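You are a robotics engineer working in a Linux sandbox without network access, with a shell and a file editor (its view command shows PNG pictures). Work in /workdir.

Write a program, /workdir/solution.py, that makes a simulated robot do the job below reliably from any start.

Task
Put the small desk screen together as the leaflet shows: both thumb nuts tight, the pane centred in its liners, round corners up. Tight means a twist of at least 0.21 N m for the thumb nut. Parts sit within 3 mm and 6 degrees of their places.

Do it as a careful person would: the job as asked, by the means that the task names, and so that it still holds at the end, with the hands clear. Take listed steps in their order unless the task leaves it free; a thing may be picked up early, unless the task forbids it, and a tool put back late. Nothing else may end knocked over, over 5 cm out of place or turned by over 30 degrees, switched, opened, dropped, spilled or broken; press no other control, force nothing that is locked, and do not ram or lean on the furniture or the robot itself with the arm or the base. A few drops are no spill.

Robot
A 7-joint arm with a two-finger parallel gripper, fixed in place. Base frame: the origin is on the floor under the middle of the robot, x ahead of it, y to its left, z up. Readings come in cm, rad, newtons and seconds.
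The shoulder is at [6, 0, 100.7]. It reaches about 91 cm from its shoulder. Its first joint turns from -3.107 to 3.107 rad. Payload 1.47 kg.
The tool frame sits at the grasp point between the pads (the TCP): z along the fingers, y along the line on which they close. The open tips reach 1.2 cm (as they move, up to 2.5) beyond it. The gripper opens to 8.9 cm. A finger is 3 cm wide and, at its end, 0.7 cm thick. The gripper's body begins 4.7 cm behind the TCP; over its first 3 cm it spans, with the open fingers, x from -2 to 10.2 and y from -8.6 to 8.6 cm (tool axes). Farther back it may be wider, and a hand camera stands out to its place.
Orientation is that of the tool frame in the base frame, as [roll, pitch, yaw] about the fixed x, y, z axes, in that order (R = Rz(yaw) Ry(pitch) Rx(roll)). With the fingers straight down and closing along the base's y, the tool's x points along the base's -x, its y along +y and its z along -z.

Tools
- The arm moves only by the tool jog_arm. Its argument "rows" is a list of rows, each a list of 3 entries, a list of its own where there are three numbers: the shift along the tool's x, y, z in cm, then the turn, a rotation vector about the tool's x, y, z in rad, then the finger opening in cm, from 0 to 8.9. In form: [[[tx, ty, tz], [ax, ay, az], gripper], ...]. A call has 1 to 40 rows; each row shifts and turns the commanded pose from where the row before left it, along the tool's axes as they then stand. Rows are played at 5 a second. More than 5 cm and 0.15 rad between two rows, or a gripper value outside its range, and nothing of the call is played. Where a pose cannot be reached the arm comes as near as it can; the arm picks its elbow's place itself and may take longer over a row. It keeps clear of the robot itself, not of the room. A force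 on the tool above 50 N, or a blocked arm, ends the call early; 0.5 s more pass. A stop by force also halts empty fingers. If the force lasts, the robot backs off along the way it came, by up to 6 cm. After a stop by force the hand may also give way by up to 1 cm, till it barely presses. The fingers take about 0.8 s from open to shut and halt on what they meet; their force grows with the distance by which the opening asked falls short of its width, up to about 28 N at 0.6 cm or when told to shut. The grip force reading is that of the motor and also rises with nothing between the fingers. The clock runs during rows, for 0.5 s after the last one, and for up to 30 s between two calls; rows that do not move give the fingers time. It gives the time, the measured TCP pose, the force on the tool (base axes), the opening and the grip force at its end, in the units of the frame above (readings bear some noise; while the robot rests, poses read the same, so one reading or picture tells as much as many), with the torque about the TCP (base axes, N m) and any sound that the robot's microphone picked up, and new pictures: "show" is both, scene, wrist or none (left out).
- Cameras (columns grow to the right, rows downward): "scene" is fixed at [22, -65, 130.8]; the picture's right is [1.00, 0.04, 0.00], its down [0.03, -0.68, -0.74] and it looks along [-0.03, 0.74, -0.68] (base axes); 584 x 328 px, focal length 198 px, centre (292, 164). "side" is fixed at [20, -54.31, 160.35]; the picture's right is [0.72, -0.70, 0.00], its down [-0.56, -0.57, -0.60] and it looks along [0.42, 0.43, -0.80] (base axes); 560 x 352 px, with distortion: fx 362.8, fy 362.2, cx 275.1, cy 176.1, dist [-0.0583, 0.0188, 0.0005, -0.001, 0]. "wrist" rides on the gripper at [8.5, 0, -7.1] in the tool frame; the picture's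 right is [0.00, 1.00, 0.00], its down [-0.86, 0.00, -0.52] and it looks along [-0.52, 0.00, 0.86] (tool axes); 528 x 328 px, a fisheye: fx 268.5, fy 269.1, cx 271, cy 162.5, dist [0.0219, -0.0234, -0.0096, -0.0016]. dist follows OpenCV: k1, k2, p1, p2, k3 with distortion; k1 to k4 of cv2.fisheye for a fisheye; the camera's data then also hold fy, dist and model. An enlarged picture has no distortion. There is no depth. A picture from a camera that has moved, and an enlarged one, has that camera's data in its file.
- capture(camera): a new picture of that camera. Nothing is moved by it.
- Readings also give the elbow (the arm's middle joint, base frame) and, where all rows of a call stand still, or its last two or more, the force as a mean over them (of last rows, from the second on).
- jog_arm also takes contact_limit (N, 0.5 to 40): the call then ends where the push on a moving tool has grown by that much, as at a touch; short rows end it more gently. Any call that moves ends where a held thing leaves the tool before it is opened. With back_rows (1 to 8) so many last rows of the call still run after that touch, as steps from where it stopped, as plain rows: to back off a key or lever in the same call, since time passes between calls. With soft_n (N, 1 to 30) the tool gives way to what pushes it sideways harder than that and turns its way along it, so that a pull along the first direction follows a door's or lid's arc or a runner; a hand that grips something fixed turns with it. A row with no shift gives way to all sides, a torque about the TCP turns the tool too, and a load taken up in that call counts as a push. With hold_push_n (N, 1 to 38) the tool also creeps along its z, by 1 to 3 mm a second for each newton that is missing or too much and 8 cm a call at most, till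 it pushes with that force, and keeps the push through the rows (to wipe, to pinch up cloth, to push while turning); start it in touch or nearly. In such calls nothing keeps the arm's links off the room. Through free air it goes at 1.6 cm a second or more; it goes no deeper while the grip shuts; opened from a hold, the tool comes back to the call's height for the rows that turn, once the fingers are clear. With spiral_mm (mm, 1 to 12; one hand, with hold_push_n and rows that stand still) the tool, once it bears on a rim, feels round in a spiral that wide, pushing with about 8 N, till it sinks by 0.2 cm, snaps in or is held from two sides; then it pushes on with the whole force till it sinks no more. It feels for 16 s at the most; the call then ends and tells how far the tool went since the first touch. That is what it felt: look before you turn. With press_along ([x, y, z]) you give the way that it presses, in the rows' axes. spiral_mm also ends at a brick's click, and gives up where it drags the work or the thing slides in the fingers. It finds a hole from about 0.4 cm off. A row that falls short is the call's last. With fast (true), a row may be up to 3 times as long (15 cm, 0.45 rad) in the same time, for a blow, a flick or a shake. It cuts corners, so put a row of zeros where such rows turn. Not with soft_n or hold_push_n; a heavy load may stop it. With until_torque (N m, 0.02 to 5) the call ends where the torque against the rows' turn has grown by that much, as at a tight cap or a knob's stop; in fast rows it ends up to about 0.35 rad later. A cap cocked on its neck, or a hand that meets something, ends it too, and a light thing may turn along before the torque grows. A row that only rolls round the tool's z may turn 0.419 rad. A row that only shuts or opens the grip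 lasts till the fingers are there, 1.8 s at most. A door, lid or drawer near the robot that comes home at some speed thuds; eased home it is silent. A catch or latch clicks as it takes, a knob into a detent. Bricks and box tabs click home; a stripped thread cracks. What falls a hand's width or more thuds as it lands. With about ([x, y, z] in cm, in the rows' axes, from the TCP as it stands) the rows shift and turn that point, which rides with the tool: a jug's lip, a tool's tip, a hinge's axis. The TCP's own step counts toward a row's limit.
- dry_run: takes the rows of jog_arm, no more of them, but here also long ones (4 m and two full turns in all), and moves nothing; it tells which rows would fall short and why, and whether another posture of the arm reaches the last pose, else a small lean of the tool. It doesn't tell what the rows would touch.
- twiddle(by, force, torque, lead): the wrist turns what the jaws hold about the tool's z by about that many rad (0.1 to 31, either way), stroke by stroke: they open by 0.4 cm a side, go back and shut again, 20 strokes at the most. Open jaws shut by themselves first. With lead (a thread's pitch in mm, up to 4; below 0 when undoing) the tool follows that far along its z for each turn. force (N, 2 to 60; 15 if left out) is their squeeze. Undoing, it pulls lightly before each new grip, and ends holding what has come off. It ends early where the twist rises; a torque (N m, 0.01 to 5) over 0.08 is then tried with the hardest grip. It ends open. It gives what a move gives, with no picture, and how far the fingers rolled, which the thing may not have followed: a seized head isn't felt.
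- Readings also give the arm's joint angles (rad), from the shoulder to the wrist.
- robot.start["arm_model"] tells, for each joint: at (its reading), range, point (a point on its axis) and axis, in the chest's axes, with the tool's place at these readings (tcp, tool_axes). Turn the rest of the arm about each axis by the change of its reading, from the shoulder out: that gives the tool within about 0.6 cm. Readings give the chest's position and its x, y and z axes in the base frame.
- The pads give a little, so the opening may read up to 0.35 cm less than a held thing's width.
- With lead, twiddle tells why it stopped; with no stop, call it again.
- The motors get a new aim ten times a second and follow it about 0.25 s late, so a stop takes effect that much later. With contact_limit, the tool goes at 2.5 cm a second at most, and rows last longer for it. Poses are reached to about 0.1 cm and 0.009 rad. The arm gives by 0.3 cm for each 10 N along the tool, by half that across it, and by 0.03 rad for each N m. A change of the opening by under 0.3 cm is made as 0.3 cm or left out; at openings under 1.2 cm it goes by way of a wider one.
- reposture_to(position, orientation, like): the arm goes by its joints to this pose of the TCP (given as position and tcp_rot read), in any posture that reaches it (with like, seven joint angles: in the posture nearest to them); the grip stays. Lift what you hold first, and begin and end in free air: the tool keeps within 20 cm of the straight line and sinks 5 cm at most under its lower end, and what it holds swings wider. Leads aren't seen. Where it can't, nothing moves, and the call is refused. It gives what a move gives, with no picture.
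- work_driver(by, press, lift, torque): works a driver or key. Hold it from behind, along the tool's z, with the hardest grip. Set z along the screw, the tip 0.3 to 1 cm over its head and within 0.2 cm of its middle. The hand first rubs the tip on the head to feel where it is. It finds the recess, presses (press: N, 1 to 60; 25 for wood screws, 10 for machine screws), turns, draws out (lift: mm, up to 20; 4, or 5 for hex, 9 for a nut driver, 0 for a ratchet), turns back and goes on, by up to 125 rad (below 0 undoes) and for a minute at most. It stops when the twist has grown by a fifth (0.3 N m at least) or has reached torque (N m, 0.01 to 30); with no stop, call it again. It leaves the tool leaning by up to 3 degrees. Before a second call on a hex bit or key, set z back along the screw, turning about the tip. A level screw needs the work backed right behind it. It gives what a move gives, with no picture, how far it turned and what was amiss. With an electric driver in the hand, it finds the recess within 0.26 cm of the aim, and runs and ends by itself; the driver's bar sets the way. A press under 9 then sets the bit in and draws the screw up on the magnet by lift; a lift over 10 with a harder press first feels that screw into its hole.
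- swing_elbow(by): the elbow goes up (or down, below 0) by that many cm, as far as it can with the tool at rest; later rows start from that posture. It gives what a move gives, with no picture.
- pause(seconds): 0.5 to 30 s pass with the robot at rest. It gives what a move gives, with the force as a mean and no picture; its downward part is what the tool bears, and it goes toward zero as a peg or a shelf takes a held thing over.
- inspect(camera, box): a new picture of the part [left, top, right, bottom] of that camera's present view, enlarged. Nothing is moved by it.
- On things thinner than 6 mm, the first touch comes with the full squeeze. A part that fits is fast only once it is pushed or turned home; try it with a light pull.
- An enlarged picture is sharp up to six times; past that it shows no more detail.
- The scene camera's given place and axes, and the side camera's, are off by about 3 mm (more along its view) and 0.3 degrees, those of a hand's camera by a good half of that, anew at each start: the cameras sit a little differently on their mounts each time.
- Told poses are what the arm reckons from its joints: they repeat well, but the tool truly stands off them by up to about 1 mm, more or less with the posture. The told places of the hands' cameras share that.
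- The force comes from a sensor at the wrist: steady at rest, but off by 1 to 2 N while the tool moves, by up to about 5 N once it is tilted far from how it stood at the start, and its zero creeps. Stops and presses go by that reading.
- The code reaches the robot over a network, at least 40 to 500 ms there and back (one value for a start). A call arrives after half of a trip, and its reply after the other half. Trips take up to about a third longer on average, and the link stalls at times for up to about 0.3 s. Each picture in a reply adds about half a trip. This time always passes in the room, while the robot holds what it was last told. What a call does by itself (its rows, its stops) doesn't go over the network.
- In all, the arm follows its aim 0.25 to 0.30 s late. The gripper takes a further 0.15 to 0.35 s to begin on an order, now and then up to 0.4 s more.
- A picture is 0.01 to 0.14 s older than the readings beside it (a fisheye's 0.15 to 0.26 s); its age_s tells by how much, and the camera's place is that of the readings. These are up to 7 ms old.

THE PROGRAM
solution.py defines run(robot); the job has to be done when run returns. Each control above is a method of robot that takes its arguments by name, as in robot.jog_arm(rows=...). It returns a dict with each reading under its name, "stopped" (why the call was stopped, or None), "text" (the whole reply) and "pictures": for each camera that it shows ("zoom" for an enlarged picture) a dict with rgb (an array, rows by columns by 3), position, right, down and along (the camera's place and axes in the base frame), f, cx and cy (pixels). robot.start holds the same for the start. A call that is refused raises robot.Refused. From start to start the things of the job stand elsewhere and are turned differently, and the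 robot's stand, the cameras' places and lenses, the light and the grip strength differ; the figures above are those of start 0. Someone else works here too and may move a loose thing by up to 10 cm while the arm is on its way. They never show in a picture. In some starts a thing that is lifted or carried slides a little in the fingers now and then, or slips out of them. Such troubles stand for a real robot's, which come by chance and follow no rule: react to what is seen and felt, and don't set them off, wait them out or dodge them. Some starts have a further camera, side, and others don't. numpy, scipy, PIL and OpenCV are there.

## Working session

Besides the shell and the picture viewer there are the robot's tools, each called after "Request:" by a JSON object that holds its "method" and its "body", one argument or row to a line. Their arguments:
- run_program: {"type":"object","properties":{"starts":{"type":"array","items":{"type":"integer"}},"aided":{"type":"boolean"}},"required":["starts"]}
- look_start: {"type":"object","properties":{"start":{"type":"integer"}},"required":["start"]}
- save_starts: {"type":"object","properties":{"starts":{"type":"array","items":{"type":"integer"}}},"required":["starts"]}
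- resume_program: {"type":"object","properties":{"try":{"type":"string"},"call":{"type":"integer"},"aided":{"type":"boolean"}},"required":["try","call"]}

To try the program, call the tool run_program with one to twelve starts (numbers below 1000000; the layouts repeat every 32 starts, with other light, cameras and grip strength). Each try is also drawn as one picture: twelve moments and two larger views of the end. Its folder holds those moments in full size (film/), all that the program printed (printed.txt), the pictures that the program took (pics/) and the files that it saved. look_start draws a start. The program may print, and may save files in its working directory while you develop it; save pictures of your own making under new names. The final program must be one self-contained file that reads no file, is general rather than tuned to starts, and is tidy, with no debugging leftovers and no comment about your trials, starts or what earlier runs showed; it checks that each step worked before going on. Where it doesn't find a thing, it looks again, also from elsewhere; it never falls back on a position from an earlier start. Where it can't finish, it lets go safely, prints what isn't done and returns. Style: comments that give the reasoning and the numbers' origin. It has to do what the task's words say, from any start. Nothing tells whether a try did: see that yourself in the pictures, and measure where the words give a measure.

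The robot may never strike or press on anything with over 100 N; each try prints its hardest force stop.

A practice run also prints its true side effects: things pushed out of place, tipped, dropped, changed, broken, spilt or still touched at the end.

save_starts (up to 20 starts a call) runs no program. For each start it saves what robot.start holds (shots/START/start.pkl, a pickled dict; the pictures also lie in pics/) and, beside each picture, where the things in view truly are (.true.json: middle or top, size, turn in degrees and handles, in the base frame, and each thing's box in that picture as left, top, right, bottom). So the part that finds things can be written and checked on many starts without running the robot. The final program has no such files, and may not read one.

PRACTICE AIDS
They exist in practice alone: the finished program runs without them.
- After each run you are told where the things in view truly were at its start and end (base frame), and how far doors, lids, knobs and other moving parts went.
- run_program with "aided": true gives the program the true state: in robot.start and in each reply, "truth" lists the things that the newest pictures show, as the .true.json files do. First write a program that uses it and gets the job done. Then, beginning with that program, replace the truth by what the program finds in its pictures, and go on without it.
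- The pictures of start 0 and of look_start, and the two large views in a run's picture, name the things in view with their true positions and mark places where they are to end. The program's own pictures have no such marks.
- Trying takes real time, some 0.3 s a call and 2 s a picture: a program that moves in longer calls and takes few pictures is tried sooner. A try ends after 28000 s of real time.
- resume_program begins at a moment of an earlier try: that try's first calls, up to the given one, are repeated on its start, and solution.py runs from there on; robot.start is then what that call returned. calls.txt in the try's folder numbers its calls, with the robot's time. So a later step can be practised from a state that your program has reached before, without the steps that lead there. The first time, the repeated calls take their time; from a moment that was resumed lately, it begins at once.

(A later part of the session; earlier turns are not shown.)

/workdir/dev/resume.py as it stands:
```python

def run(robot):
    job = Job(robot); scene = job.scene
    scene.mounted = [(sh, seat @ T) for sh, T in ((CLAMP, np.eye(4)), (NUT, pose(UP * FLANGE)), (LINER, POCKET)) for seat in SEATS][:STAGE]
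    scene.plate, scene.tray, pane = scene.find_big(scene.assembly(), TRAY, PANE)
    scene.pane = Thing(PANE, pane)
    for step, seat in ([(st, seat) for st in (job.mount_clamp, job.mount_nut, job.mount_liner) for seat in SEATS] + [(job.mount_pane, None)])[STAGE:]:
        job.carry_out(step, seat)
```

```bash
cd /workdir && ls && cat build.sh && cat src/a_geom.py
```

```text
__pycache__
a.png
b.png
build.sh
c.png
dev
lg.sh
lib.py
ls.txt
lsstart.py
pics
runs
shots
side0.png
side1.png
solution.py
src
start0
t.py
v.png
v2.png
#!/bin/sh
# build.sh dev | stage N | final
cd /workdir
cat src/a_geom.py src/b_vision.py src/c_arm.py src/d_scene.py src/e_job.py > lib.py
case $1 in
 dev) cat lib.py dev/debug.py > solution.py;;
 stage) (cat lib.py; echo "STAGE=$2"; cat dev/resume.py dev/debug.py) > solution.py;;
 final) grep -v '# DEV$' lib.py > solution.py;;
esac
python3 -m py_compile solution.py && wc -l solution.py
import functools

import cv2
import numpy as np
from scipy.spatial import ConvexHull
from scipy.spatial.transform import Rotation


class Trouble(Exception):
    """A step did not work; the message says what was seen or felt."""


# ------------------------------------------------------------------ poses (4 x 4, cm)

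def pose(shift=(0, 0, 0), turn=(0, 0, 0)):
    """The pose with this origin, turned by this rotation vector."""
    T = np.eye(4)
    T[:3, :3] = Rotation.from_rotvec(turn).as_matrix()
    T[:3, 3] = shift
    return T


def flat(x, y, z, yaw):
    return pose((x, y, z), (0, 0, yaw))


def raised(T, height):
    return pose((0, 0, height)) @ T


def inv(T):
    return np.linalg.inv(T)


def carry(T, points):
    return np.asarray(points, float) @ T[:3, :3].T + T[:3, 3]


def rotvec(R):
    return Rotation.from_matrix(R[:3, :3]).as_rotvec()


def heading(R):
    """The part of a rotation that is about the vertical."""
    return np.arctan2(R[1, 0] - R[0, 1], R[0, 0] + R[1, 1])


def lean(T):
    """Angle between a pose's z axis and the vertical."""
    return np.arccos(np.clip(T[2, 2], -1, 1))


def wrap(angle):
    return (angle + np.pi) % (2 * np.pi) - np.pi


def norm(v, axis=None):
    return np.linalg.norm(v, axis=axis)


# ------------------------------------------------------------------ shapes

def box(x0, x1, y0, y1, z0, z1):
    return np.array([[x, y, z] for x in (x0, x1) for y in (y0, y1) for z in (z0, z1)], float)


def prism(half_width, profile):
    """A (y, z) profile drawn out along x."""
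    return np.array([[x, y, z] for x in (-half_width, half_width) for y, z in profile], float)


def circle(radius, z, centre=(0, 0), n=24):
    a = np.arange(n) * 2 * np.pi / n
    return np.c_[centre[0] + radius * np.cos(a), centre[1] + radius * np.sin(a), np.full(n, z)]


class Shape:
    """A rigid thing as a union of convex solids, with sample points along its edges.

    `rims` are (points, normal) pairs: the mouths of holes, which show as edges on a face.
    """

    def __init__(self, name, solids, rims=(), spacing=0.15):
        self.name = name
        self.solids = [np.asarray(s, float) for s in solids]
        self.corners = np.vstack(self.solids)
        self.middle = (self.corners.min(0) + self.corners.max(0)) / 2
        self.radius = norm(self.corners - self.middle, 1).max()
        self.planes, edges = [], []
        for solid in self.solids:
            hull = ConvexHull(solid)
            self.planes.append(np.unique(hull.equations.round(5), axis=0))
            for f, (corners, neighbours) in enumerate(zip(hull.simplices, hull.neighbors)):
                for k, g in enumerate(neighbours):
                    n1, n2 = hull.equations[f, :3], hull.equations[g, :3]
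                    if g > f and n1 @ n2 < 0.9995:
                        edges.append((*solid[np.delete(corners, k)], n1, n2, n1 @ n2 < 0.8))
        for points, normal in rims:
            edges += [(a, b, normal, normal, True) for a, b in zip(points, np.roll(points, 1, 0))]
        rows = []
        for a, b, n1, n2, sharp in edges:
            count = max(1, round(norm(b - a) / spacing))
            rows += [np.r_[a + (b - a) * (k + 0.5) / count, (b - a) / norm(b - a), n1, n2, sharp]
                     for k in range(count)]
        rows = np.array(rows)
        rows = rows[~self._seam(rows)]
        self.points, self.tangents = rows[:, 0:3], rows[:, 3:6]
        self.sides, self.sharp = (rows[:, 6:9], rows[:, 9:12]), rows[:, 12] > 0

    def _seam(self, rows):
        """Where two solids meet flush the union has no edge: half a ring round it is inside."""
        n1, n2 = rows[:, 6:9], rows[:, 9:12]
        across = np.cross(rows[:, 3:6], n1)
        angles = (np.arange(24) + 0.5) * np.pi / 12
        inside = np.mean([self.distance(rows[:, :3] + 0.02 * (np.cos(a) * n1 + np.sin(a) * across)) < 0
                          for a in angles], 0)
        bent = (n1 * n2).sum(1) < 0.8
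        return (inside > 0.95) | (bent & (abs(inside - 0.5) < 0.03))

    def distance(self, points):
        """How far points lie outside the shape at least; below 0 inside it."""
        return np.min([(points @ p[:, :3].T + p[:, 3]).max(1) for p in self.planes], 0)

    def frame(self, T, margin):
        """The corners of a box round the shape at pose T, `margin` wider on each side."""
        low, high = self.corners.min(0) - (margin, margin, 0), self.corners.max(0) + margin
        return carry(T, box(*np.c_[low, high].ravel()))

    def hides(self, points, eye, margin):
        """Which sight lines from `points` to `eye` pass through the shape, grown by `margin`."""
        hidden = np.zeros(len(points), bool)
        for p in self.planes:
            rate = (eye - points) @ p[:, :3].T
            cut = -(points @ p[:, :3].T + p[:, 3] - margin) / np.where(abs(rate) < 1e-9, 1e-9, rate)
            enter = np.where(rate <= -1e-9, cut, 0).max(1).clip(0)
            leave = np.where(rate > -1e-9, cut, 1).min(1).clip(max=1)
            hidden |= enter < leave
        return hidden

    def outline(self, eye):
        """Indices of the edge samples that show from `eye` (given in the shape's frame)."""
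        front1, front2 = (((eye - self.points) * n).sum(1) > 0 for n in self.sides)
        chosen = np.flatnonzero((front1 != front2) | (front1 & self.sharp))
        return chosen[~self.hides(self.points[chosen], eye, -0.02)]


# The sizes below were measured on the parts, by fitting these shapes to enlarged pictures
# from all round; the outer sizes agree with the listed ones. z = 0 is the underside.
UP, DOWN, LEVEL = np.array([0, 0, 1.0]), np.array([0, 0, -1.0]), np.eye(3)[:2]

# Clamp: origin in the hole, y from the hole to the slot, x along the slot.
FLANGE, SLOT_Y, SLOT_FLOOR, CLAMP_TOP = 0.8, 5.8, 2.8, 6.4
CLAMP = Shape(
    "clamp",
    [box(-1.69, 1.69, -1.39, 8.0, 0, 0.78), box(-1.64, 1.64, 5.07, 6.53, 0.78, 2.77)]
    + [[[sx * w, SLOT_Y + sy * y, z] for sx in (-1, 1)
        for w, y, z in ((1.64, 0.73, 0.78), (1.64, 2.18, 0.78), (1.385, 0.73, 6.38), (1.385, 1.275, 6.38))]
       for sy in (-1, 1)]
    + [box(sx * 1.17, sx * 1.39, SLOT_Y + sy * 0.47, SLOT_Y + sy * 0.73, 2.77, 5.79)
       for sx in (-1, 1) for sy in (-1, 1)],
    rims=[(circle(0.485, 0.78, n=40), UP), (circle(0.485, 0, n=40), DOWN)])

# Thumb nut: a knurled disc on a collar.
NUT_TOP = 1.6
NUT = Shape(
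    "thumb nut",
    [np.vstack([circle(1.41, 0.5, n=40), circle(1.41, 1.5, n=40), circle(1.31, NUT_TOP, n=40)]),
     np.vstack([circle(0.9, 0), circle(0.9, 0.5)])],
    rims=[(circle(0.43, NUT_TOP, n=40), UP), (circle(1.31, NUT_TOP, n=40), UP),
          (circle(0.43, 0, n=40), DOWN)], spacing=0.25)

# Liner: a U along x with a thick, flared lip on each wall.
LINER_TOP, LINER_FLOOR = 4.52, 0.36
LINER = Shape(
    "liner",
    [prism(1.1, [(s * y, z) for s in (-1, 1) for y, z in ((0.51, 0), (0.675, 0.165), (0.675, LINER_FLOOR))])]
    + [box(-1.1, 1.1, s * 0.333, s * 0.675, LINER_FLOOR, 3.69) for s in (-1, 1)]
    + [prism(1.1, [(s * 0.333, 3.69), (s * 0.95, 3.69), (s * 0.95, LINER_TOP), (s * 0.55, LINER_TOP),
                   (s * 0.333, 4.15)]) for s in (-1, 1)], spacing=0.12)

# Foot plate: x along it, the studs at -y, two guide ribs behind each stud.
PLATE_TOP, STUD_X, STUD_Y = 0.6, 10.0, -3.39
SEATS = [flat(s * STUD_X, STUD_Y, PLATE_TOP, 0) for s in (-1, 1)]
STUD_TOP = 2.2
PIN = np.vstack([circle(0.4, 0), circle(0.4, 2.03), circle(0.3, STUD_TOP)])
PLATE = Shape(
    "foot plate",
    [box(-16.96, 16.96, -5.87, 5.87, 0, PLATE_TOP)] + [carry(seat, PIN) for seat in SEATS]
    + [carry(seat, box(s * 1.84, s * 2.17, 3.64, 7.86, 0, 0.27)) for seat in SEATS for s in (-1, 1)],
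    spacing=0.3)

# The part of a stud that stands out of a clamp, in the clamp's frame.
STUD = Shape("stud", [np.maximum(PIN, (-1, -1, FLANGE))], spacing=0.08)

# Pane: x along it, origin in the middle of its lower edge, the round corners on top.
PANE_HALF, PANE_TOP, PANE_ROUND = 15.0, 17.0, 3.0
PANE_SIDE = [(PANE_HALF, 0)] + [(PANE_HALF - PANE_ROUND * (1 - np.cos(a)), PANE_TOP - PANE_ROUND * (1 - np.sin(a)))
                                for a in np.linspace(0, np.pi / 2, 9)]
PANE = Shape("pane", [[[s * x, y, z] for s in (-1, 1) for y in (-0.3, 0.3) for x, z in PANE_SIDE]], spacing=0.4)

# Tray: only its rim is fitted.
TRAY_FLOOR = 0.4
TRAY = Shape("tray", [box(-12, 12, -11, 11, 0, 1.1)], spacing=0.5)


def joined(name, parts):
    """(shape, pose) pairs as one shape."""
    return Shape(name, [carry(T, solid) for shape, T in parts for solid in shape.solids], spacing=0.25)


def fingertip(width):
    """How far the tips reach beyond the TCP: they swing on 5.5 cm links, from 1.2 to 2.5 cm."""
    return np.sqrt(5.5 ** 2 - (width / 2 - 0.9) ** 2) - 3.0


@functools.lru_cache
def fingers(width):
    """The two fingers with their knuckles, in the tool frame."""
    tip, inner = fingertip(width), width / 2
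    sections = [(0.75, 1.55, tip), (1.4, 1.6, tip - 3.5), (2.1, 1.9, tip - 4.6), (4.5, 1.9, tip - 7.5)]
    return Shape("fingers", [[[sx * half, side * (inner + y), z] for thick, half, z in pair
                              for sx in (-1, 1) for y in (0, thick)]
                             for pair in zip(sections, sections[1:]) for side in (-1, 1)], spacing=1.0)


# The gripper's body with the camera on its +x side, and the forearm's end behind it.
BODY = Shape("hand", [box(-2, 2, -8.6, 8.6, -7.7, -4.7), box(-4.5, 4.5, -6, 6, -25, -7.7),
                      box(0, 10.5, -4.5, 4.5, -12, -4.7)], spacing=1.0)


def grasp(tips, side, width, tilt=0.0):
    """The tool's pose in a part's frame: fingers down with their tips at `tips`, the camera toward
    the bearing `side`. A `tilt` above 0 leans the hand over to the camera's side."""
    return (pose(tips, UP * side) @ pose(turn=(np.pi, 0, 0)) @ pose(turn=(0, -tilt, 0))
            @ pose((0, 0, -fingertip(width))))
```

```bash
cd /workdir && cat src/b_vision.py src/c_arm.py
```

```text
# ------------------------------------------------------------------ pictures

class Picture:
    """A picture with its camera; `blockers` are (shape, pose) pairs that may hide things in it."""

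    def __init__(self, data, blockers=()):
        self.data, self.blockers = data, list(blockers)
        self.pose = np.eye(4)
        axes = np.array([data["right"], data["down"], data["along"]], float).T
        self.pose[:3, :3] = Rotation.from_matrix(axes).as_matrix()
        self.pose[:3, 3] = self.eye = np.array(data["position"], float)
        self.rgb = np.asarray(data["rgb"])
        self.size = np.array(self.rgb.shape[1::-1])
        self.focal = np.array([data["f"], data.get("fy", data["f"])])
        self.centre = np.array([data["cx"], data["cy"]])
        # A gamma of 0.6 lifts the edges of the black liners to the level of the others.
        self.tone = 255 * (self.rgb.astype(np.float32) / 255) ** np.float32(0.6)
        self.smooth = cv2.GaussianBlur(self.tone, (0, 0), 1.0)
        steps = norm(self.smooth[1:-1:3, 2::3][:, :-1] - self.smooth[1:-1:3, :-2:3][:, :-1], 2) / 2
        self.grain = max(0.4, float(np.median(steps)))
        self.fields = {}

    def project(self, points, camera=None):
        camera = self.pose if camera is None else camera
        local = (np.asarray(points, float) - camera[:3, 3]) @ camera[:3, :3]
        xy, z = local[..., :2], local[..., 2:]
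        model, k = self.data.get("model"), self.data.get("dist")
        if model == "fisheye":
            r = norm(xy, -1)[..., None].clip(1e-9)
            a = np.arctan2(r, z)
            xy = xy / r * a * (1 + k[0] * a ** 2 + k[1] * a ** 4 + k[2] * a ** 6 + k[3] * a ** 8)
        else:
            xy = xy / z.clip(1e-3)
            if k is not None:
                r2 = (xy ** 2).sum(-1)[..., None].clip(max=2)
                xy = xy * (1 + k[0] * r2 + k[1] * r2 ** 2 + k[4] * r2 ** 3)
        return xy * self.focal + self.centre

    def inside(self, pixels, border=3):
        return ((pixels > border) & (pixels < self.size - 1 - border)).all(-1)

    def scale(self, point):
        """Pixels per cm at a point."""
        return self.focal[0] / norm(point - self.eye)

    def clear(self, points, margin=0.2):
        """Which points lie in the picture and are not hidden by a blocker."""
        free = self.inside(self.project(points))
        for shape, T in self.blockers:
            back = inv(T)
            free &= ~shape.hides(carry(back, points), carry(back, self.eye), margin)
        return free

    def edges(self, shape, T):
        """The shape's edge samples that should show: points (own frame), pixels and normals,
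        and what part of its whole outline they are."""
        whole = shape.outline(carry(inv(T), self.eye))
        chosen = whole[self.clear(carry(T, shape.points[whole]))]
        points = shape.points[chosen]
        pixels = self.project(carry(T, points))
        along = self.project(carry(T, points + 0.02 * shape.tangents[chosen])) - pixels
        length = norm(along, 1)
        # An edge that is seen nearly end-on has no direction in the picture.
        keep = length > 0.3 * 0.02 * self.scale(carry(T, shape.middle))
        normals = along[keep, ::-1] * (-1, 1) / length[keep, None]
        return points[keep], pixels[keep], normals, len(chosen) / max(1, len(whole))

    def field(self, blur):
        """Edge strength (0 to 1) times the edge's doubled angle, as two channels.

        Doubling makes it blind to which side is brighter, which on metal changes with the light.
        """
        blur = max(0.7, round(blur * 2) / 2)
        if blur not in self.fields:
            inner = min(blur, 1.5)
            tone = cv2.GaussianBlur(self.tone, (0, 0), inner)
            gx, gy = cv2.Sobel(tone, -1, 1, 0) / 8, cv2.Sobel(tone, -1, 0, 1) / 8
            xx, yy, xy = (gx * gx).sum(2), (gy * gy).sum(2), (gx * gy).sum(2)
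            total = xx + yy + (2 + 2 * self.grain) ** 2
            self.fields[blur] = cv2.GaussianBlur(np.dstack([(xx - yy) / total, 2 * xy / total]), (0, 0), blur)
        return self.fields[blur]

    def find_edges(self, pixels, normals, span):
        """Along each normal, the offset (px) of the best edge within `span`, and its contrast."""
        offsets = np.arange(-np.ceil(span) - 1, np.ceil(span) + 1.1, 0.5)
        line = pixels[:, None] + offsets[None, :, None] * normals[:, None]
        aside = (normals[:, ::-1] * (-1.5, 1.5))[:, None]
        profile = sum(lookup(self.smooth, line + k * aside) for k in (-1, 0, 1)) / 3
        slope = norm(profile[:, 2:] - profile[:, :-2], 2)
        offsets = offsets[2:-2]
        peak = (slope[:, 1:-1] >= slope[:, :-2]) & (slope[:, 1:-1] > slope[:, 2:])
        merit = np.sqrt(slope[:, 1:-1]) * peak * np.exp(-(offsets / span) ** 2)
        best, row = merit.argmax(1), np.arange(len(pixels))
        before, at, after = (slope[row, best + k] for k in range(3))
        shift = 0.25 * (before - after) / np.minimum(before - 2 * at + after, -1e-6)
        return offsets[best] + shift.clip(-0.25, 0.25), at * peak[row, best]


def lookup(image, pixels, border=cv2.BORDER_REPLICATE):
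    pixels = pixels.astype(np.float32)
    return cv2.remap(image, pixels[..., 0], pixels[..., 1], cv2.INTER_LINEAR, borderMode=border)


def nudged(T, pivot, step):
    """T shifted by step[:3] and turned by step[3:] about `pivot`, all in T's own frame."""
    return T @ pose(pivot + step[:3], step[3:]) @ pose(-pivot)


def scan(shape, starts, pictures, shifts, step, samples=150):
    """Edge agreement of each pose in `starts` under each of `shifts` (base frame)."""
    scores = np.zeros((len(starts), len(shifts)))
    for row, T in zip(scores, starts):
        count = 0
        for picture in pictures:
            points, _, normals, part = picture.edges(shape, T)
            if len(points) < 10:
                continue
            some = np.linspace(0, len(points) - 1, min(samples, len(points))).astype(int)
            nx, ny = normals[some].T
            field = picture.field(0.45 * step * picture.scale(carry(T, shape.middle)))
            found = lookup(field, picture.project(carry(T, points[some])[None] + shifts[:, None]),
                           cv2.BORDER_CONSTANT)
            row += min(1, 1.5 * part) * (found[..., 0] @ (nx * nx - ny * ny) + found[..., 1] @ (2 * nx * ny))
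            count += len(some)
        row /= count + 10
    return scores


def grid(axes, spans, step):
    """Shifts on a grid along the given axes, each out to its span."""
    ranges = [np.arange(-np.floor(s / step), np.floor(s / step) + 0.5) * step for s in spans]
    return np.stack(np.meshgrid(*ranges), -1).reshape(-1, len(spans)) @ np.asarray(axes, float)


class Fit:
    """A fitted pose; `share` of the `count` edge samples in view lie on edges of the pictures."""

    def __init__(self, T, share, count):
        self.pose, self.share, self.count = T, share, count


def refine(shape, T, pictures, slack, span=0.2, prior=None, pivot=None):
    """Moves the pose until the shape's edges lie on those of the pictures.

    `slack` holds the six spreads (cm, rad; in the shape's frame, about `pivot`) by which the pose
    may differ from `prior`. The search narrows from `span` cm to two pixels.
    """
    pivot = shape.middle if pivot is None else np.asarray(pivot, float)
    prior = T if prior is None else prior
    stiffness = 1 / np.asarray(slack, float)
    hits = count = 0
    for narrowing in (1, 0.7, 0.5, 0.35, 0.25, 0.15, 0):
        slopes, gaps, weights, hits, count = [], [], [], 0, 0
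        for picture in pictures:
            points, pixels, normals, _ = picture.edges(shape, T)
            if len(points) < 5:
                continue
            reach = max(2.0, narrowing * span * picture.scale(carry(T, pivot)))
            gap, contrast = picture.find_edges(pixels, normals, reach)
            trust = contrast ** 2 / (contrast ** 2 + (2 + 2 * picture.grain) ** 2)
            moved = [picture.project(carry(nudged(T, pivot, 1e-4 * e), points)) for e in np.eye(6)]
            slopes.append(np.stack([((m - pixels) * normals).sum(1) / 1e-4 for m in moved], 1) / reach)
            gaps.append(gap / reach)
            weights.append(trust)
            hits += ((abs(gap) < 1.5) & (contrast > 1 + 2.5 * picture.grain)).sum()
            count += len(points)
        if count < 10:
            return Fit(T, 0.0, count)
        J, gap, trust = np.vstack(slopes), np.concatenate(gaps), np.concatenate(weights)
        off = inv(prior @ pose(pivot)) @ T @ pose(pivot)
        off = np.r_[off[:3, 3], rotvec(off)]
        step = np.zeros(6)
        for _ in range(4):
            # Neighbouring samples err alike, so all of them count as about 30 readings.
            w = trust / (1 + ((gap - J @ step) / 0.35) ** 2) * min(1, 30 / count) / 0.25 ** 2
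            step = np.linalg.solve(J.T @ (J * w[:, None]) + np.diag(stiffness ** 2),
                                   J.T @ (w * gap) - stiffness ** 2 * off)
        T = nudged(T, pivot, step)
    return Fit(T, hits / count, count)


def locate(shape, starts, pictures, shifts, step, slack, tries=3, pivot=None):
    """The best fit that grows out of the best few cells of a scan."""
    scores = scan(shape, starts, pictures, shifts, step)
    fits = []
    for _ in range(tries):
        i, j = np.unravel_index(scores.argmax(), scores.shape)
        if scores[i, j] < -1:
            break
        fits.append(refine(shape, pose(shifts[j]) @ starts[i], pictures, slack, 1.5 * step, pivot=pivot))
        scores[max(0, i - 1):i + 2, norm(shifts - shifts[j], 1) < 2.1 * step] = -2
    return max(fits, key=lambda fit: fit.share)


def turned(shape, T, angles, axis=UP):
    """T turned about the shape's middle by each of the angles, round an axis of the base frame."""
    middle = carry(T, shape.middle)
    return [pose(middle, axis * a) @ pose(-middle) @ T for a in angles]


def search(shape, rests, pictures, centre, spans, step, turns, slack, tries=10):
    """Fits of a shape anywhere on a level rectangle, the best first, one for each place.

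    `rests` are its ways to lie at the origin, and each may be turned by up to `turns` rad.
    Which edges show depends on the place, so the rectangle is scanned tile by tile.
    """
    angles = np.linspace(0, turns, int(turns * shape.radius / (1.3 * step)) + 1, endpoint=False)
    poses = [pose(turn=UP * a) @ rest for rest in rests for a in angles]
    shifts = grid(LEVEL, (10 * step, 10 * step), step)
    counts = np.ceil(np.asarray(spans) / (10.5 * step))
    cells = []
    for tile in np.ndindex(*counts.astype(int)):
        origin = centre + (tile - (counts - 1) / 2) * 21 * step @ LEVEL
        scores = scan(shape, [pose(origin) @ T for T in poses], pictures, shifts, step, 80)
        cells += [(scores[i, j], origin + shifts[j], poses[i]) for j, i in enumerate(scores.argmax(0))]
    cells.sort(key=lambda cell: -cell[0])
    places, fits = [], []
    for _, place, T in cells:
        if len(places) < tries and all(norm(place - other) > 2.1 * step for other in places):
            places.append(place)
            # The scan is too coarse to tell a thing's front from its back: try both.
            near = [a + b for a in (0, np.pi) if a < turns or not a
                    for b in np.array([-0.6, 0, 0.6] if turns else [0]) * step / shape.radius]
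            fit = locate(shape, turned(shape, pose(place) @ T, near), pictures,
                         grid(LEVEL, (step, step), step / 2), step / 2, slack, 2)
            # A sliver at the border matches any straight line: two thirds have to be in view.
            fit.share *= min(1, 1.5 * max(picture.edges(shape, fit.pose)[3] for picture in pictures))
            fits.append(fit)
    kept = []
    for fit in sorted(fits, key=lambda fit: -fit.share):
        if all(norm(carry(fit.pose, shape.middle) - carry(other.pose, shape.middle)) > 0.6 * shape.radius
               for other in kept):
            kept.append(fit)
    return kept


# ------------------------------------------------------------------ the arm

OPEN = 8.9


class Arm:
    """Moves the tool to poses of the base frame and takes pictures with the hand's camera."""

    def __init__(self, robot):
        self.robot = robot
        self.opening = OPEN
        self.note(robot.start)
        self.aim = self.tool.copy()
        self.lens = Picture(robot.start["pictures"]["wrist"])
        self.mount = inv(self.tool) @ self.lens.pose
        model = robot.start["arm_model"]
        joints, tcp = np.array(model["point"]), np.array(model["tcp"])
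        self.shoulder = np.array(robot.start["chest position"]) + joints[1]
        self.span = norm(joints[3] - joints[1]) + norm(joints[5] - joints[3])
        wrist = np.array(model["tool_axes"]) @ (joints[5] - tcp)
        self.wrist_aside, self.wrist_back = norm(wrist[:2]), -wrist[2]

    def note(self, reply):
        self.reply = reply
        self.tool = np.eye(4)
        self.tool[:3, :3] = Rotation.from_euler("xyz", reply["tcp_rot"]).as_matrix()
        self.tool[:3, 3] = reply["position"]
        self.width = reply["width"]
        self.force = np.array(reply["wrist_force"], float)
        return reply

    def spare(self, T):
        """Reach left over at a pose (cm). The wrist circles the tool's axis, and takes the
        place on that circle that is nearest to the shoulder."""
        s = carry(inv(T), self.shoulder)
        return self.span - np.hypot(norm(s[:2]) - self.wrist_aside, s[2] + self.wrist_back)

    def wind(self, T):
        """The last joint's angle from its end of travel, 0 to 2 pi, in the plain posture."""
        s = carry(inv(T), self.shoulder)
        return np.arctan2(s[1], s[0]) % (2 * np.pi)

    def bearing(self, T):
        return np.arctan2(T[1, 3] - self.shoulder[1], T[0, 3] - self.shoulder[0])

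    def path(self, goal, step, wind=None):
        """Poses on the straight way to `goal`, with a soft start and stop.

        The hand turns the way round that keeps the last joint in its range. It may stay up to
        0.5 rad past the end, which the arm makes up for by swinging its elbow, unless `wind`
        names the angle to arrive at.
        """
        start = self.aim
        now = np.pi - self.reply["joint angles"][6]
        now += wrap(self.wind(start) - now)
        if wind is None:
            wind = now + wrap(self.wind(goal) - now)
            if not -0.5 < wind < 2 * np.pi + 0.5:
                wind = self.wind(goal)
        rough = wind - now + wrap(self.bearing(goal) - self.bearing(start))
        yaw = rough + wrap(heading(goal @ inv(start)) - rough)
        tilt = rotvec(inv(start) @ pose(turn=(0, 0, -yaw)) @ goal)
        shift = goal[:3, 3] - start[:3, 3]
        count = int(np.ceil(max(norm(shift) / step, (abs(yaw) + norm(tilt)) / 0.11, 1)))
        poses = []
        for t in np.arange(1, count + 1) / count:
            t -= 0.3 * np.sin(2 * np.pi * t) / (2 * np.pi)
            T = pose(turn=(0, 0, yaw * t)) @ start @ pose(turn=tilt * t)
            T[:3, 3] = start[:3, 3] + shift * t
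            poses.append(T)
        return poses

    def play(self, poses, **options):
        """Plays a list of poses. True if all were played, False if a touch ended it."""
        for first in range(0, len(poses), 40):
            rows = []
            for T in poses[first:first + 40]:
                row = inv(self.aim) @ T
                rows.append([row[:3, 3].tolist(), rotvec(row).tolist(), self.opening])
                self.aim = T
            reply = self.note(self.robot.jog_arm(rows=rows, **options))
            if "out of reach" in reply["text"]:
                self.aim = self.tool.copy()
                raise Trouble("the arm fell short of a pose")
            if reply["stopped"]:
                self.aim = self.tool.copy()
                return False
        return True

    def move(self, goal, via=(), wind=None, guard=None):
        """A move through free air; with `guard` it is slow, and a push of that many N ends it."""
        options = {"contact_limit": guard} if guard else {}
        for T in [*via, goal]:
            if self.spare(T) < 0.15:
                raise Trouble("a pose is out of reach")
            poses = self.path(T, 0.5 if guard else 3.5, wind)
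            if not self.play(poses + poses[-1:] * (T is goal), **options):
                raise Trouble("a move was stopped: %s" % self.reply["stopped"])
        # Rows are relative, so keep the reckoned aim tied to the readings. These scatter round
        # the aim by up to 0.1 cm; only a part of so small a difference is taken over.
        off = inv(self.aim) @ self.tool
        part = 1.0 if norm(off[:3, 3]) > 0.25 or norm(rotvec(off)) > 0.02 else 0.25
        self.aim = self.aim @ pose(part * off[:3, 3], part * rotvec(off))

    def settle(self, goal, point=(0, 0, 0), within=0.03):
        """Brings `point` (tool frame) to its place at `goal`, sideways to within `within` cm.

        The arm ignores steps under 0.1 cm, so each correction is made as a hop from above.
        """
        wanted = carry(goal, point)
        self.move(raised(goal, 0.25), guard=8)
        self.play([pose(wanted - carry(raised(self.tool, -0.25), point)) @ raised(self.aim, -0.25)] * 2)
        for _ in range(3):
            miss = wanted - carry(self.tool, point)
            if norm(miss[:2]) < within:
                break
            aim = pose(0.7 * miss) @ self.aim
            self.play([raised(aim, 0.25), aim, aim])

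    def feel(self, shift, limit, step=0.2):
        """Shifts the tool (base frame) until it is pushed back by `limit` N. True at a touch."""
        count = int(np.ceil(norm(shift) / step))
        poses = [pose(np.asarray(shift) * k / count) @ self.aim for k in range(1, count + 1)]
        return not self.play(poses, contact_limit=limit)

    def spiral(self, push, width):
        """Feels round on a rim, `width` mm wide, until the held part sinks; then pushes it home."""
        down = self.tool[:3, :3].T @ DOWN
        self.note(self.robot.jog_arm(rows=[[[0, 0, 0], [0, 0, 0], self.opening]] * 10, hold_push_n=push,
                                     spiral_mm=width, press_along=down.tolist()))
        self.aim = self.tool.copy()

    def grip(self, opening):
        self.opening = float(opening)
        self.play([self.aim] * 2)
        return self.width

    def unwind(self, goal):
        """Goes to `goal` in the plain posture: elbow up, in the plane of the shoulder and wrist."""
        like = [self.bearing(goal), 0.2, 0, 1.7, 0, 1.2, np.clip(np.pi - self.wind(goal), -3, 3)]
        self.note(self.robot.reposture_to(
            position=goal[:3, 3].tolist(), like=[float(q) for q in like],
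            orientation=Rotation.from_matrix(goal[:3, :3]).as_euler("xyz").tolist()))
        self.aim = self.tool.copy()

    def picture(self, points=None, blockers=()):
        """The hand camera's whole view, or the part of it round `points`, enlarged."""
        if points is None:
            data = self.robot.capture(camera="wrist")["pictures"]["wrist"]
        else:
            pixels = self.lens.project(points, self.tool @ self.mount)
            low, high = pixels.min(0), pixels.max(0)
            # 88 px is a sixth of the width, past which enlarging shows no more.
            half = np.clip((high - low).max() / 2, 44, self.lens.size.min() // 2)
            middle = np.clip((low + high) / 2, half, self.lens.size - half)
            frame = [int(v) for v in (*(middle - half), *(middle + half))]
            data = self.robot.inspect(camera="wrist", box=frame)["pictures"]["zoom"]
        picture = Picture(data, blockers)
        picture.tool = picture.pose @ inv(self.mount)
        picture.width = self.width  # DEV
        picture.blockers.append((fingers(round(self.width, 1)), picture.tool))
        return picture
```

```bash
cd /workdir && cat src/d_scene.py
```

```text
# ------------------------------------------------------------------ finding things

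DESK = 75.0
RESTING = (2, 2, 0.25, 0.004, 0.004, 0.3)
SURE = 0.68


class Thing:
    def __init__(self, shape, T):
        self.shape, self.pose = shape, T

    def middle(self):
        return carry(self.pose, self.shape.middle)


class Scene:
    """What is known of the desk: the big things, the loose parts and the parts that are mounted."""

    def __init__(self, arm):
        self.arm = arm
        self.plate = self.tray = self.pane = None
        self.loose, self.mounted, self.ruled_out = [], [], []
        self.load = None

    def assembly(self):
        return joined(PLATE.name, [(PLATE, np.eye(4))] + self.mounted)

    def room(self, tool, opening, but=None):
        """Distance from the hand at this pose to the nearest known thing."""
        things = [(t.shape, t.pose) for t in self.loose + [self.pane] if t is not None and t is not but]
        things += [(shape, self.plate @ T) for shape, T in self.mounted]
        points = [carry(inv(tool) @ T, shape.points[::3]) for shape, T in things
                  if norm(carry(T, shape.middle) - tool[:3, 3]) < shape.radius + 18]
        if not points:
            return 9.0
        return min(part.distance(np.vstack(points)).min() for part in (fingers(round(opening, 1)), BODY))

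    def picture(self, points=None, blockers=()):
        """A picture, with what the hand holds among the things that hide others."""
        if self.load:
            blockers = [*blockers, (self.load.shape, self.arm.tool @ inv(self.load.pose))]
        return self.arm.picture(points, blockers)

    def travel(self, goal, wind=None):
        """Goes to `goal` up, across and down: over the small things, and if need be over the pane."""
        arm = self.arm
        for height in (9.5, 20):
            via = []
            for T in (arm.aim, goal):
                lowest = carry(T, fingers(round(arm.width, 1)).corners)[:, 2].min()
                if self.load:
                    lowest = min(lowest, carry(T @ inv(self.load.pose), self.load.shape.corners)[:, 2].min())
                high = raised(T, max(0, DESK + height - lowest))
                while arm.spare(high) < 0.5:
                    high = pose(pose(turn=UP * arm.bearing(T))[:3, 0] * -0.5) @ high
                via.append(high)
            if norm(via[0][:3, 3] - arm.aim[:3, 3]) > 0.3:
                arm.move(via[0], guard=None if height > 10 else None)
            if min(self.room(T, arm.width) for T in arm.path(via[1], 3.5, wind)) > 1.0:
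                break
        arm.move(goal, via=via[1:] if norm(via[1][:3, 3] - goal[:3, 3]) > 0.1 else (), wind=wind)

    def view(self, target, distance, side=None, slant=0.0):
        """Aims the camera at `target` from the bearing `side`, `slant` off the vertical.

        Where that is out of reach, the camera looks from a place nearer to the robot.
        """
        arm = self.arm
        outward = arm.bearing(pose(target))
        way = pose(turn=UP * (outward if side is None else side))
        eye = target + carry(way, (distance * np.sin(slant), 0, distance * np.cos(slant)))
        while True:
            along = (target - eye) / norm(target - eye)
            right = np.cross(along, way[:3, 0])
            right /= norm(right)
            camera = pose(eye)
            camera[:3, :3] = np.c_[right, np.cross(along, right), along]
            if arm.spare(camera @ inv(arm.mount)) > 1.0:
                break
            eye = eye - (np.cos(outward), np.sin(outward), 0.3)
        self.travel(camera @ inv(arm.mount))

    def sweep(self):
        """Wide pictures of the desk within reach, each with the middle of what it shows."""
        for bearing, across in ((0, 0), (-0.65, 1), (0.5, 0), (-0.4, 0), (0.6, -1), (-0.9, 1), (0, 1), (0.9, 0)):
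            reach = 70 if across else 57
            target = np.r_[self.arm.shoulder[:2] + reach * np.array([np.cos(bearing), np.sin(bearing)]), DESK]
            if across:
                self.view(target + 6 * UP, 42, bearing + across * 2.2, 0.65)
            else:
                self.view(target, 42)
            yield target, self.picture()

    def find_big(self, *shapes):
        """Poses of big things; each is found in a wide picture and confirmed from another place."""
        found = {}
        for target, wide in self.sweep():
            for shape in shapes:
                if shape in found:
                    continue
                turns = np.pi if shape in (TRAY, PANE) else 2 * np.pi
                rest = pose(UP * {PANE: 1.2, TRAY: 0}.get(shape, 0.2))
                fit = search(shape, [rest], [wide], target, (28, 40), 1.5, turns, RESTING, 5)[0]
                show(shape.name, wide, (shape, fit))  # DEV
                if fit.share > 0.6:
                    fit = self.confirm(shape, fit.pose)
                    if fit.share > SURE:
                        found[shape] = fit.pose
            if len(found) == len(shapes):
                return [found[shape] for shape in shapes]
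        raise Trouble("not found: " + ", ".join(shape.name for shape in shapes if shape not in found))

    def facing(self, T):
        """The bearing of that side of an upright pane which is turned to the robot's front."""
        front = np.r_[self.arm.shoulder[:2] + (30, 0), 0] - T[:3, 3]
        return heading(T) + np.pi / 2 * np.sign(T[:2, 1] @ front[:2])

    def confirm(self, shape, T):
        if shape is PANE:
            self.view(carry(T, shape.middle), 34, self.facing(T), 0.7)
        else:
            self.view(carry(T, shape.middle), 33)
        picture = self.picture(shape.frame(T, 1.5))
        starts = turned(shape, T, [-0.04, 0, 0.04] + [np.pi] * (shape not in (TRAY, PANE)))
        fit = locate(shape, starts, [picture], grid(LEVEL, (1.5, 1.5), 0.4), 0.4, RESTING)
        show(shape.name, picture, (shape, fit))  # DEV
        fit.picture = picture
        return fit

    def survey(self):
        self.plate, self.tray, pane = self.find_big(PLATE, TRAY, PANE)
        self.pane = Thing(PANE, pane)

    def find_plate(self):
        self.plate, = self.find_big(self.assembly())

    def find_parts(self):
        """Lists the loose parts on the tray."""
        centre = carry(self.tray, (0, 0, TRAY_FLOOR))
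        self.view(centre, 30)
        picture = self.picture(TRAY.frame(self.tray, 1))
        self.loose = []
        for shape, step, turns in ((CLAMP, 0.6, 2 * np.pi), (NUT, 0.3, 0), (LINER, 0.3, np.pi)):
            missing = 2 - sum(other is shape for other, _ in self.mounted)
            if not missing:
                continue
            rest = pose(-shape.middle * (1, 1, 0))
            fits = search(shape, [rest], [picture], centre, (14, 14), step, turns, RESTING)
            show(shape.name, picture, *[(shape, f) for f in fits[:missing]])  # DEV
            self.loose += [Thing(shape, fit.pose) for fit in fits[:missing] if fit.share > SURE]

    def next_loose(self, shape):
        for attempt in range(2):
            for thing in self.loose:
                if thing.shape is shape:
                    return thing
            if not attempt:
                self.find_parts()
        raise Trouble("no %s was found" % shape.name)
```

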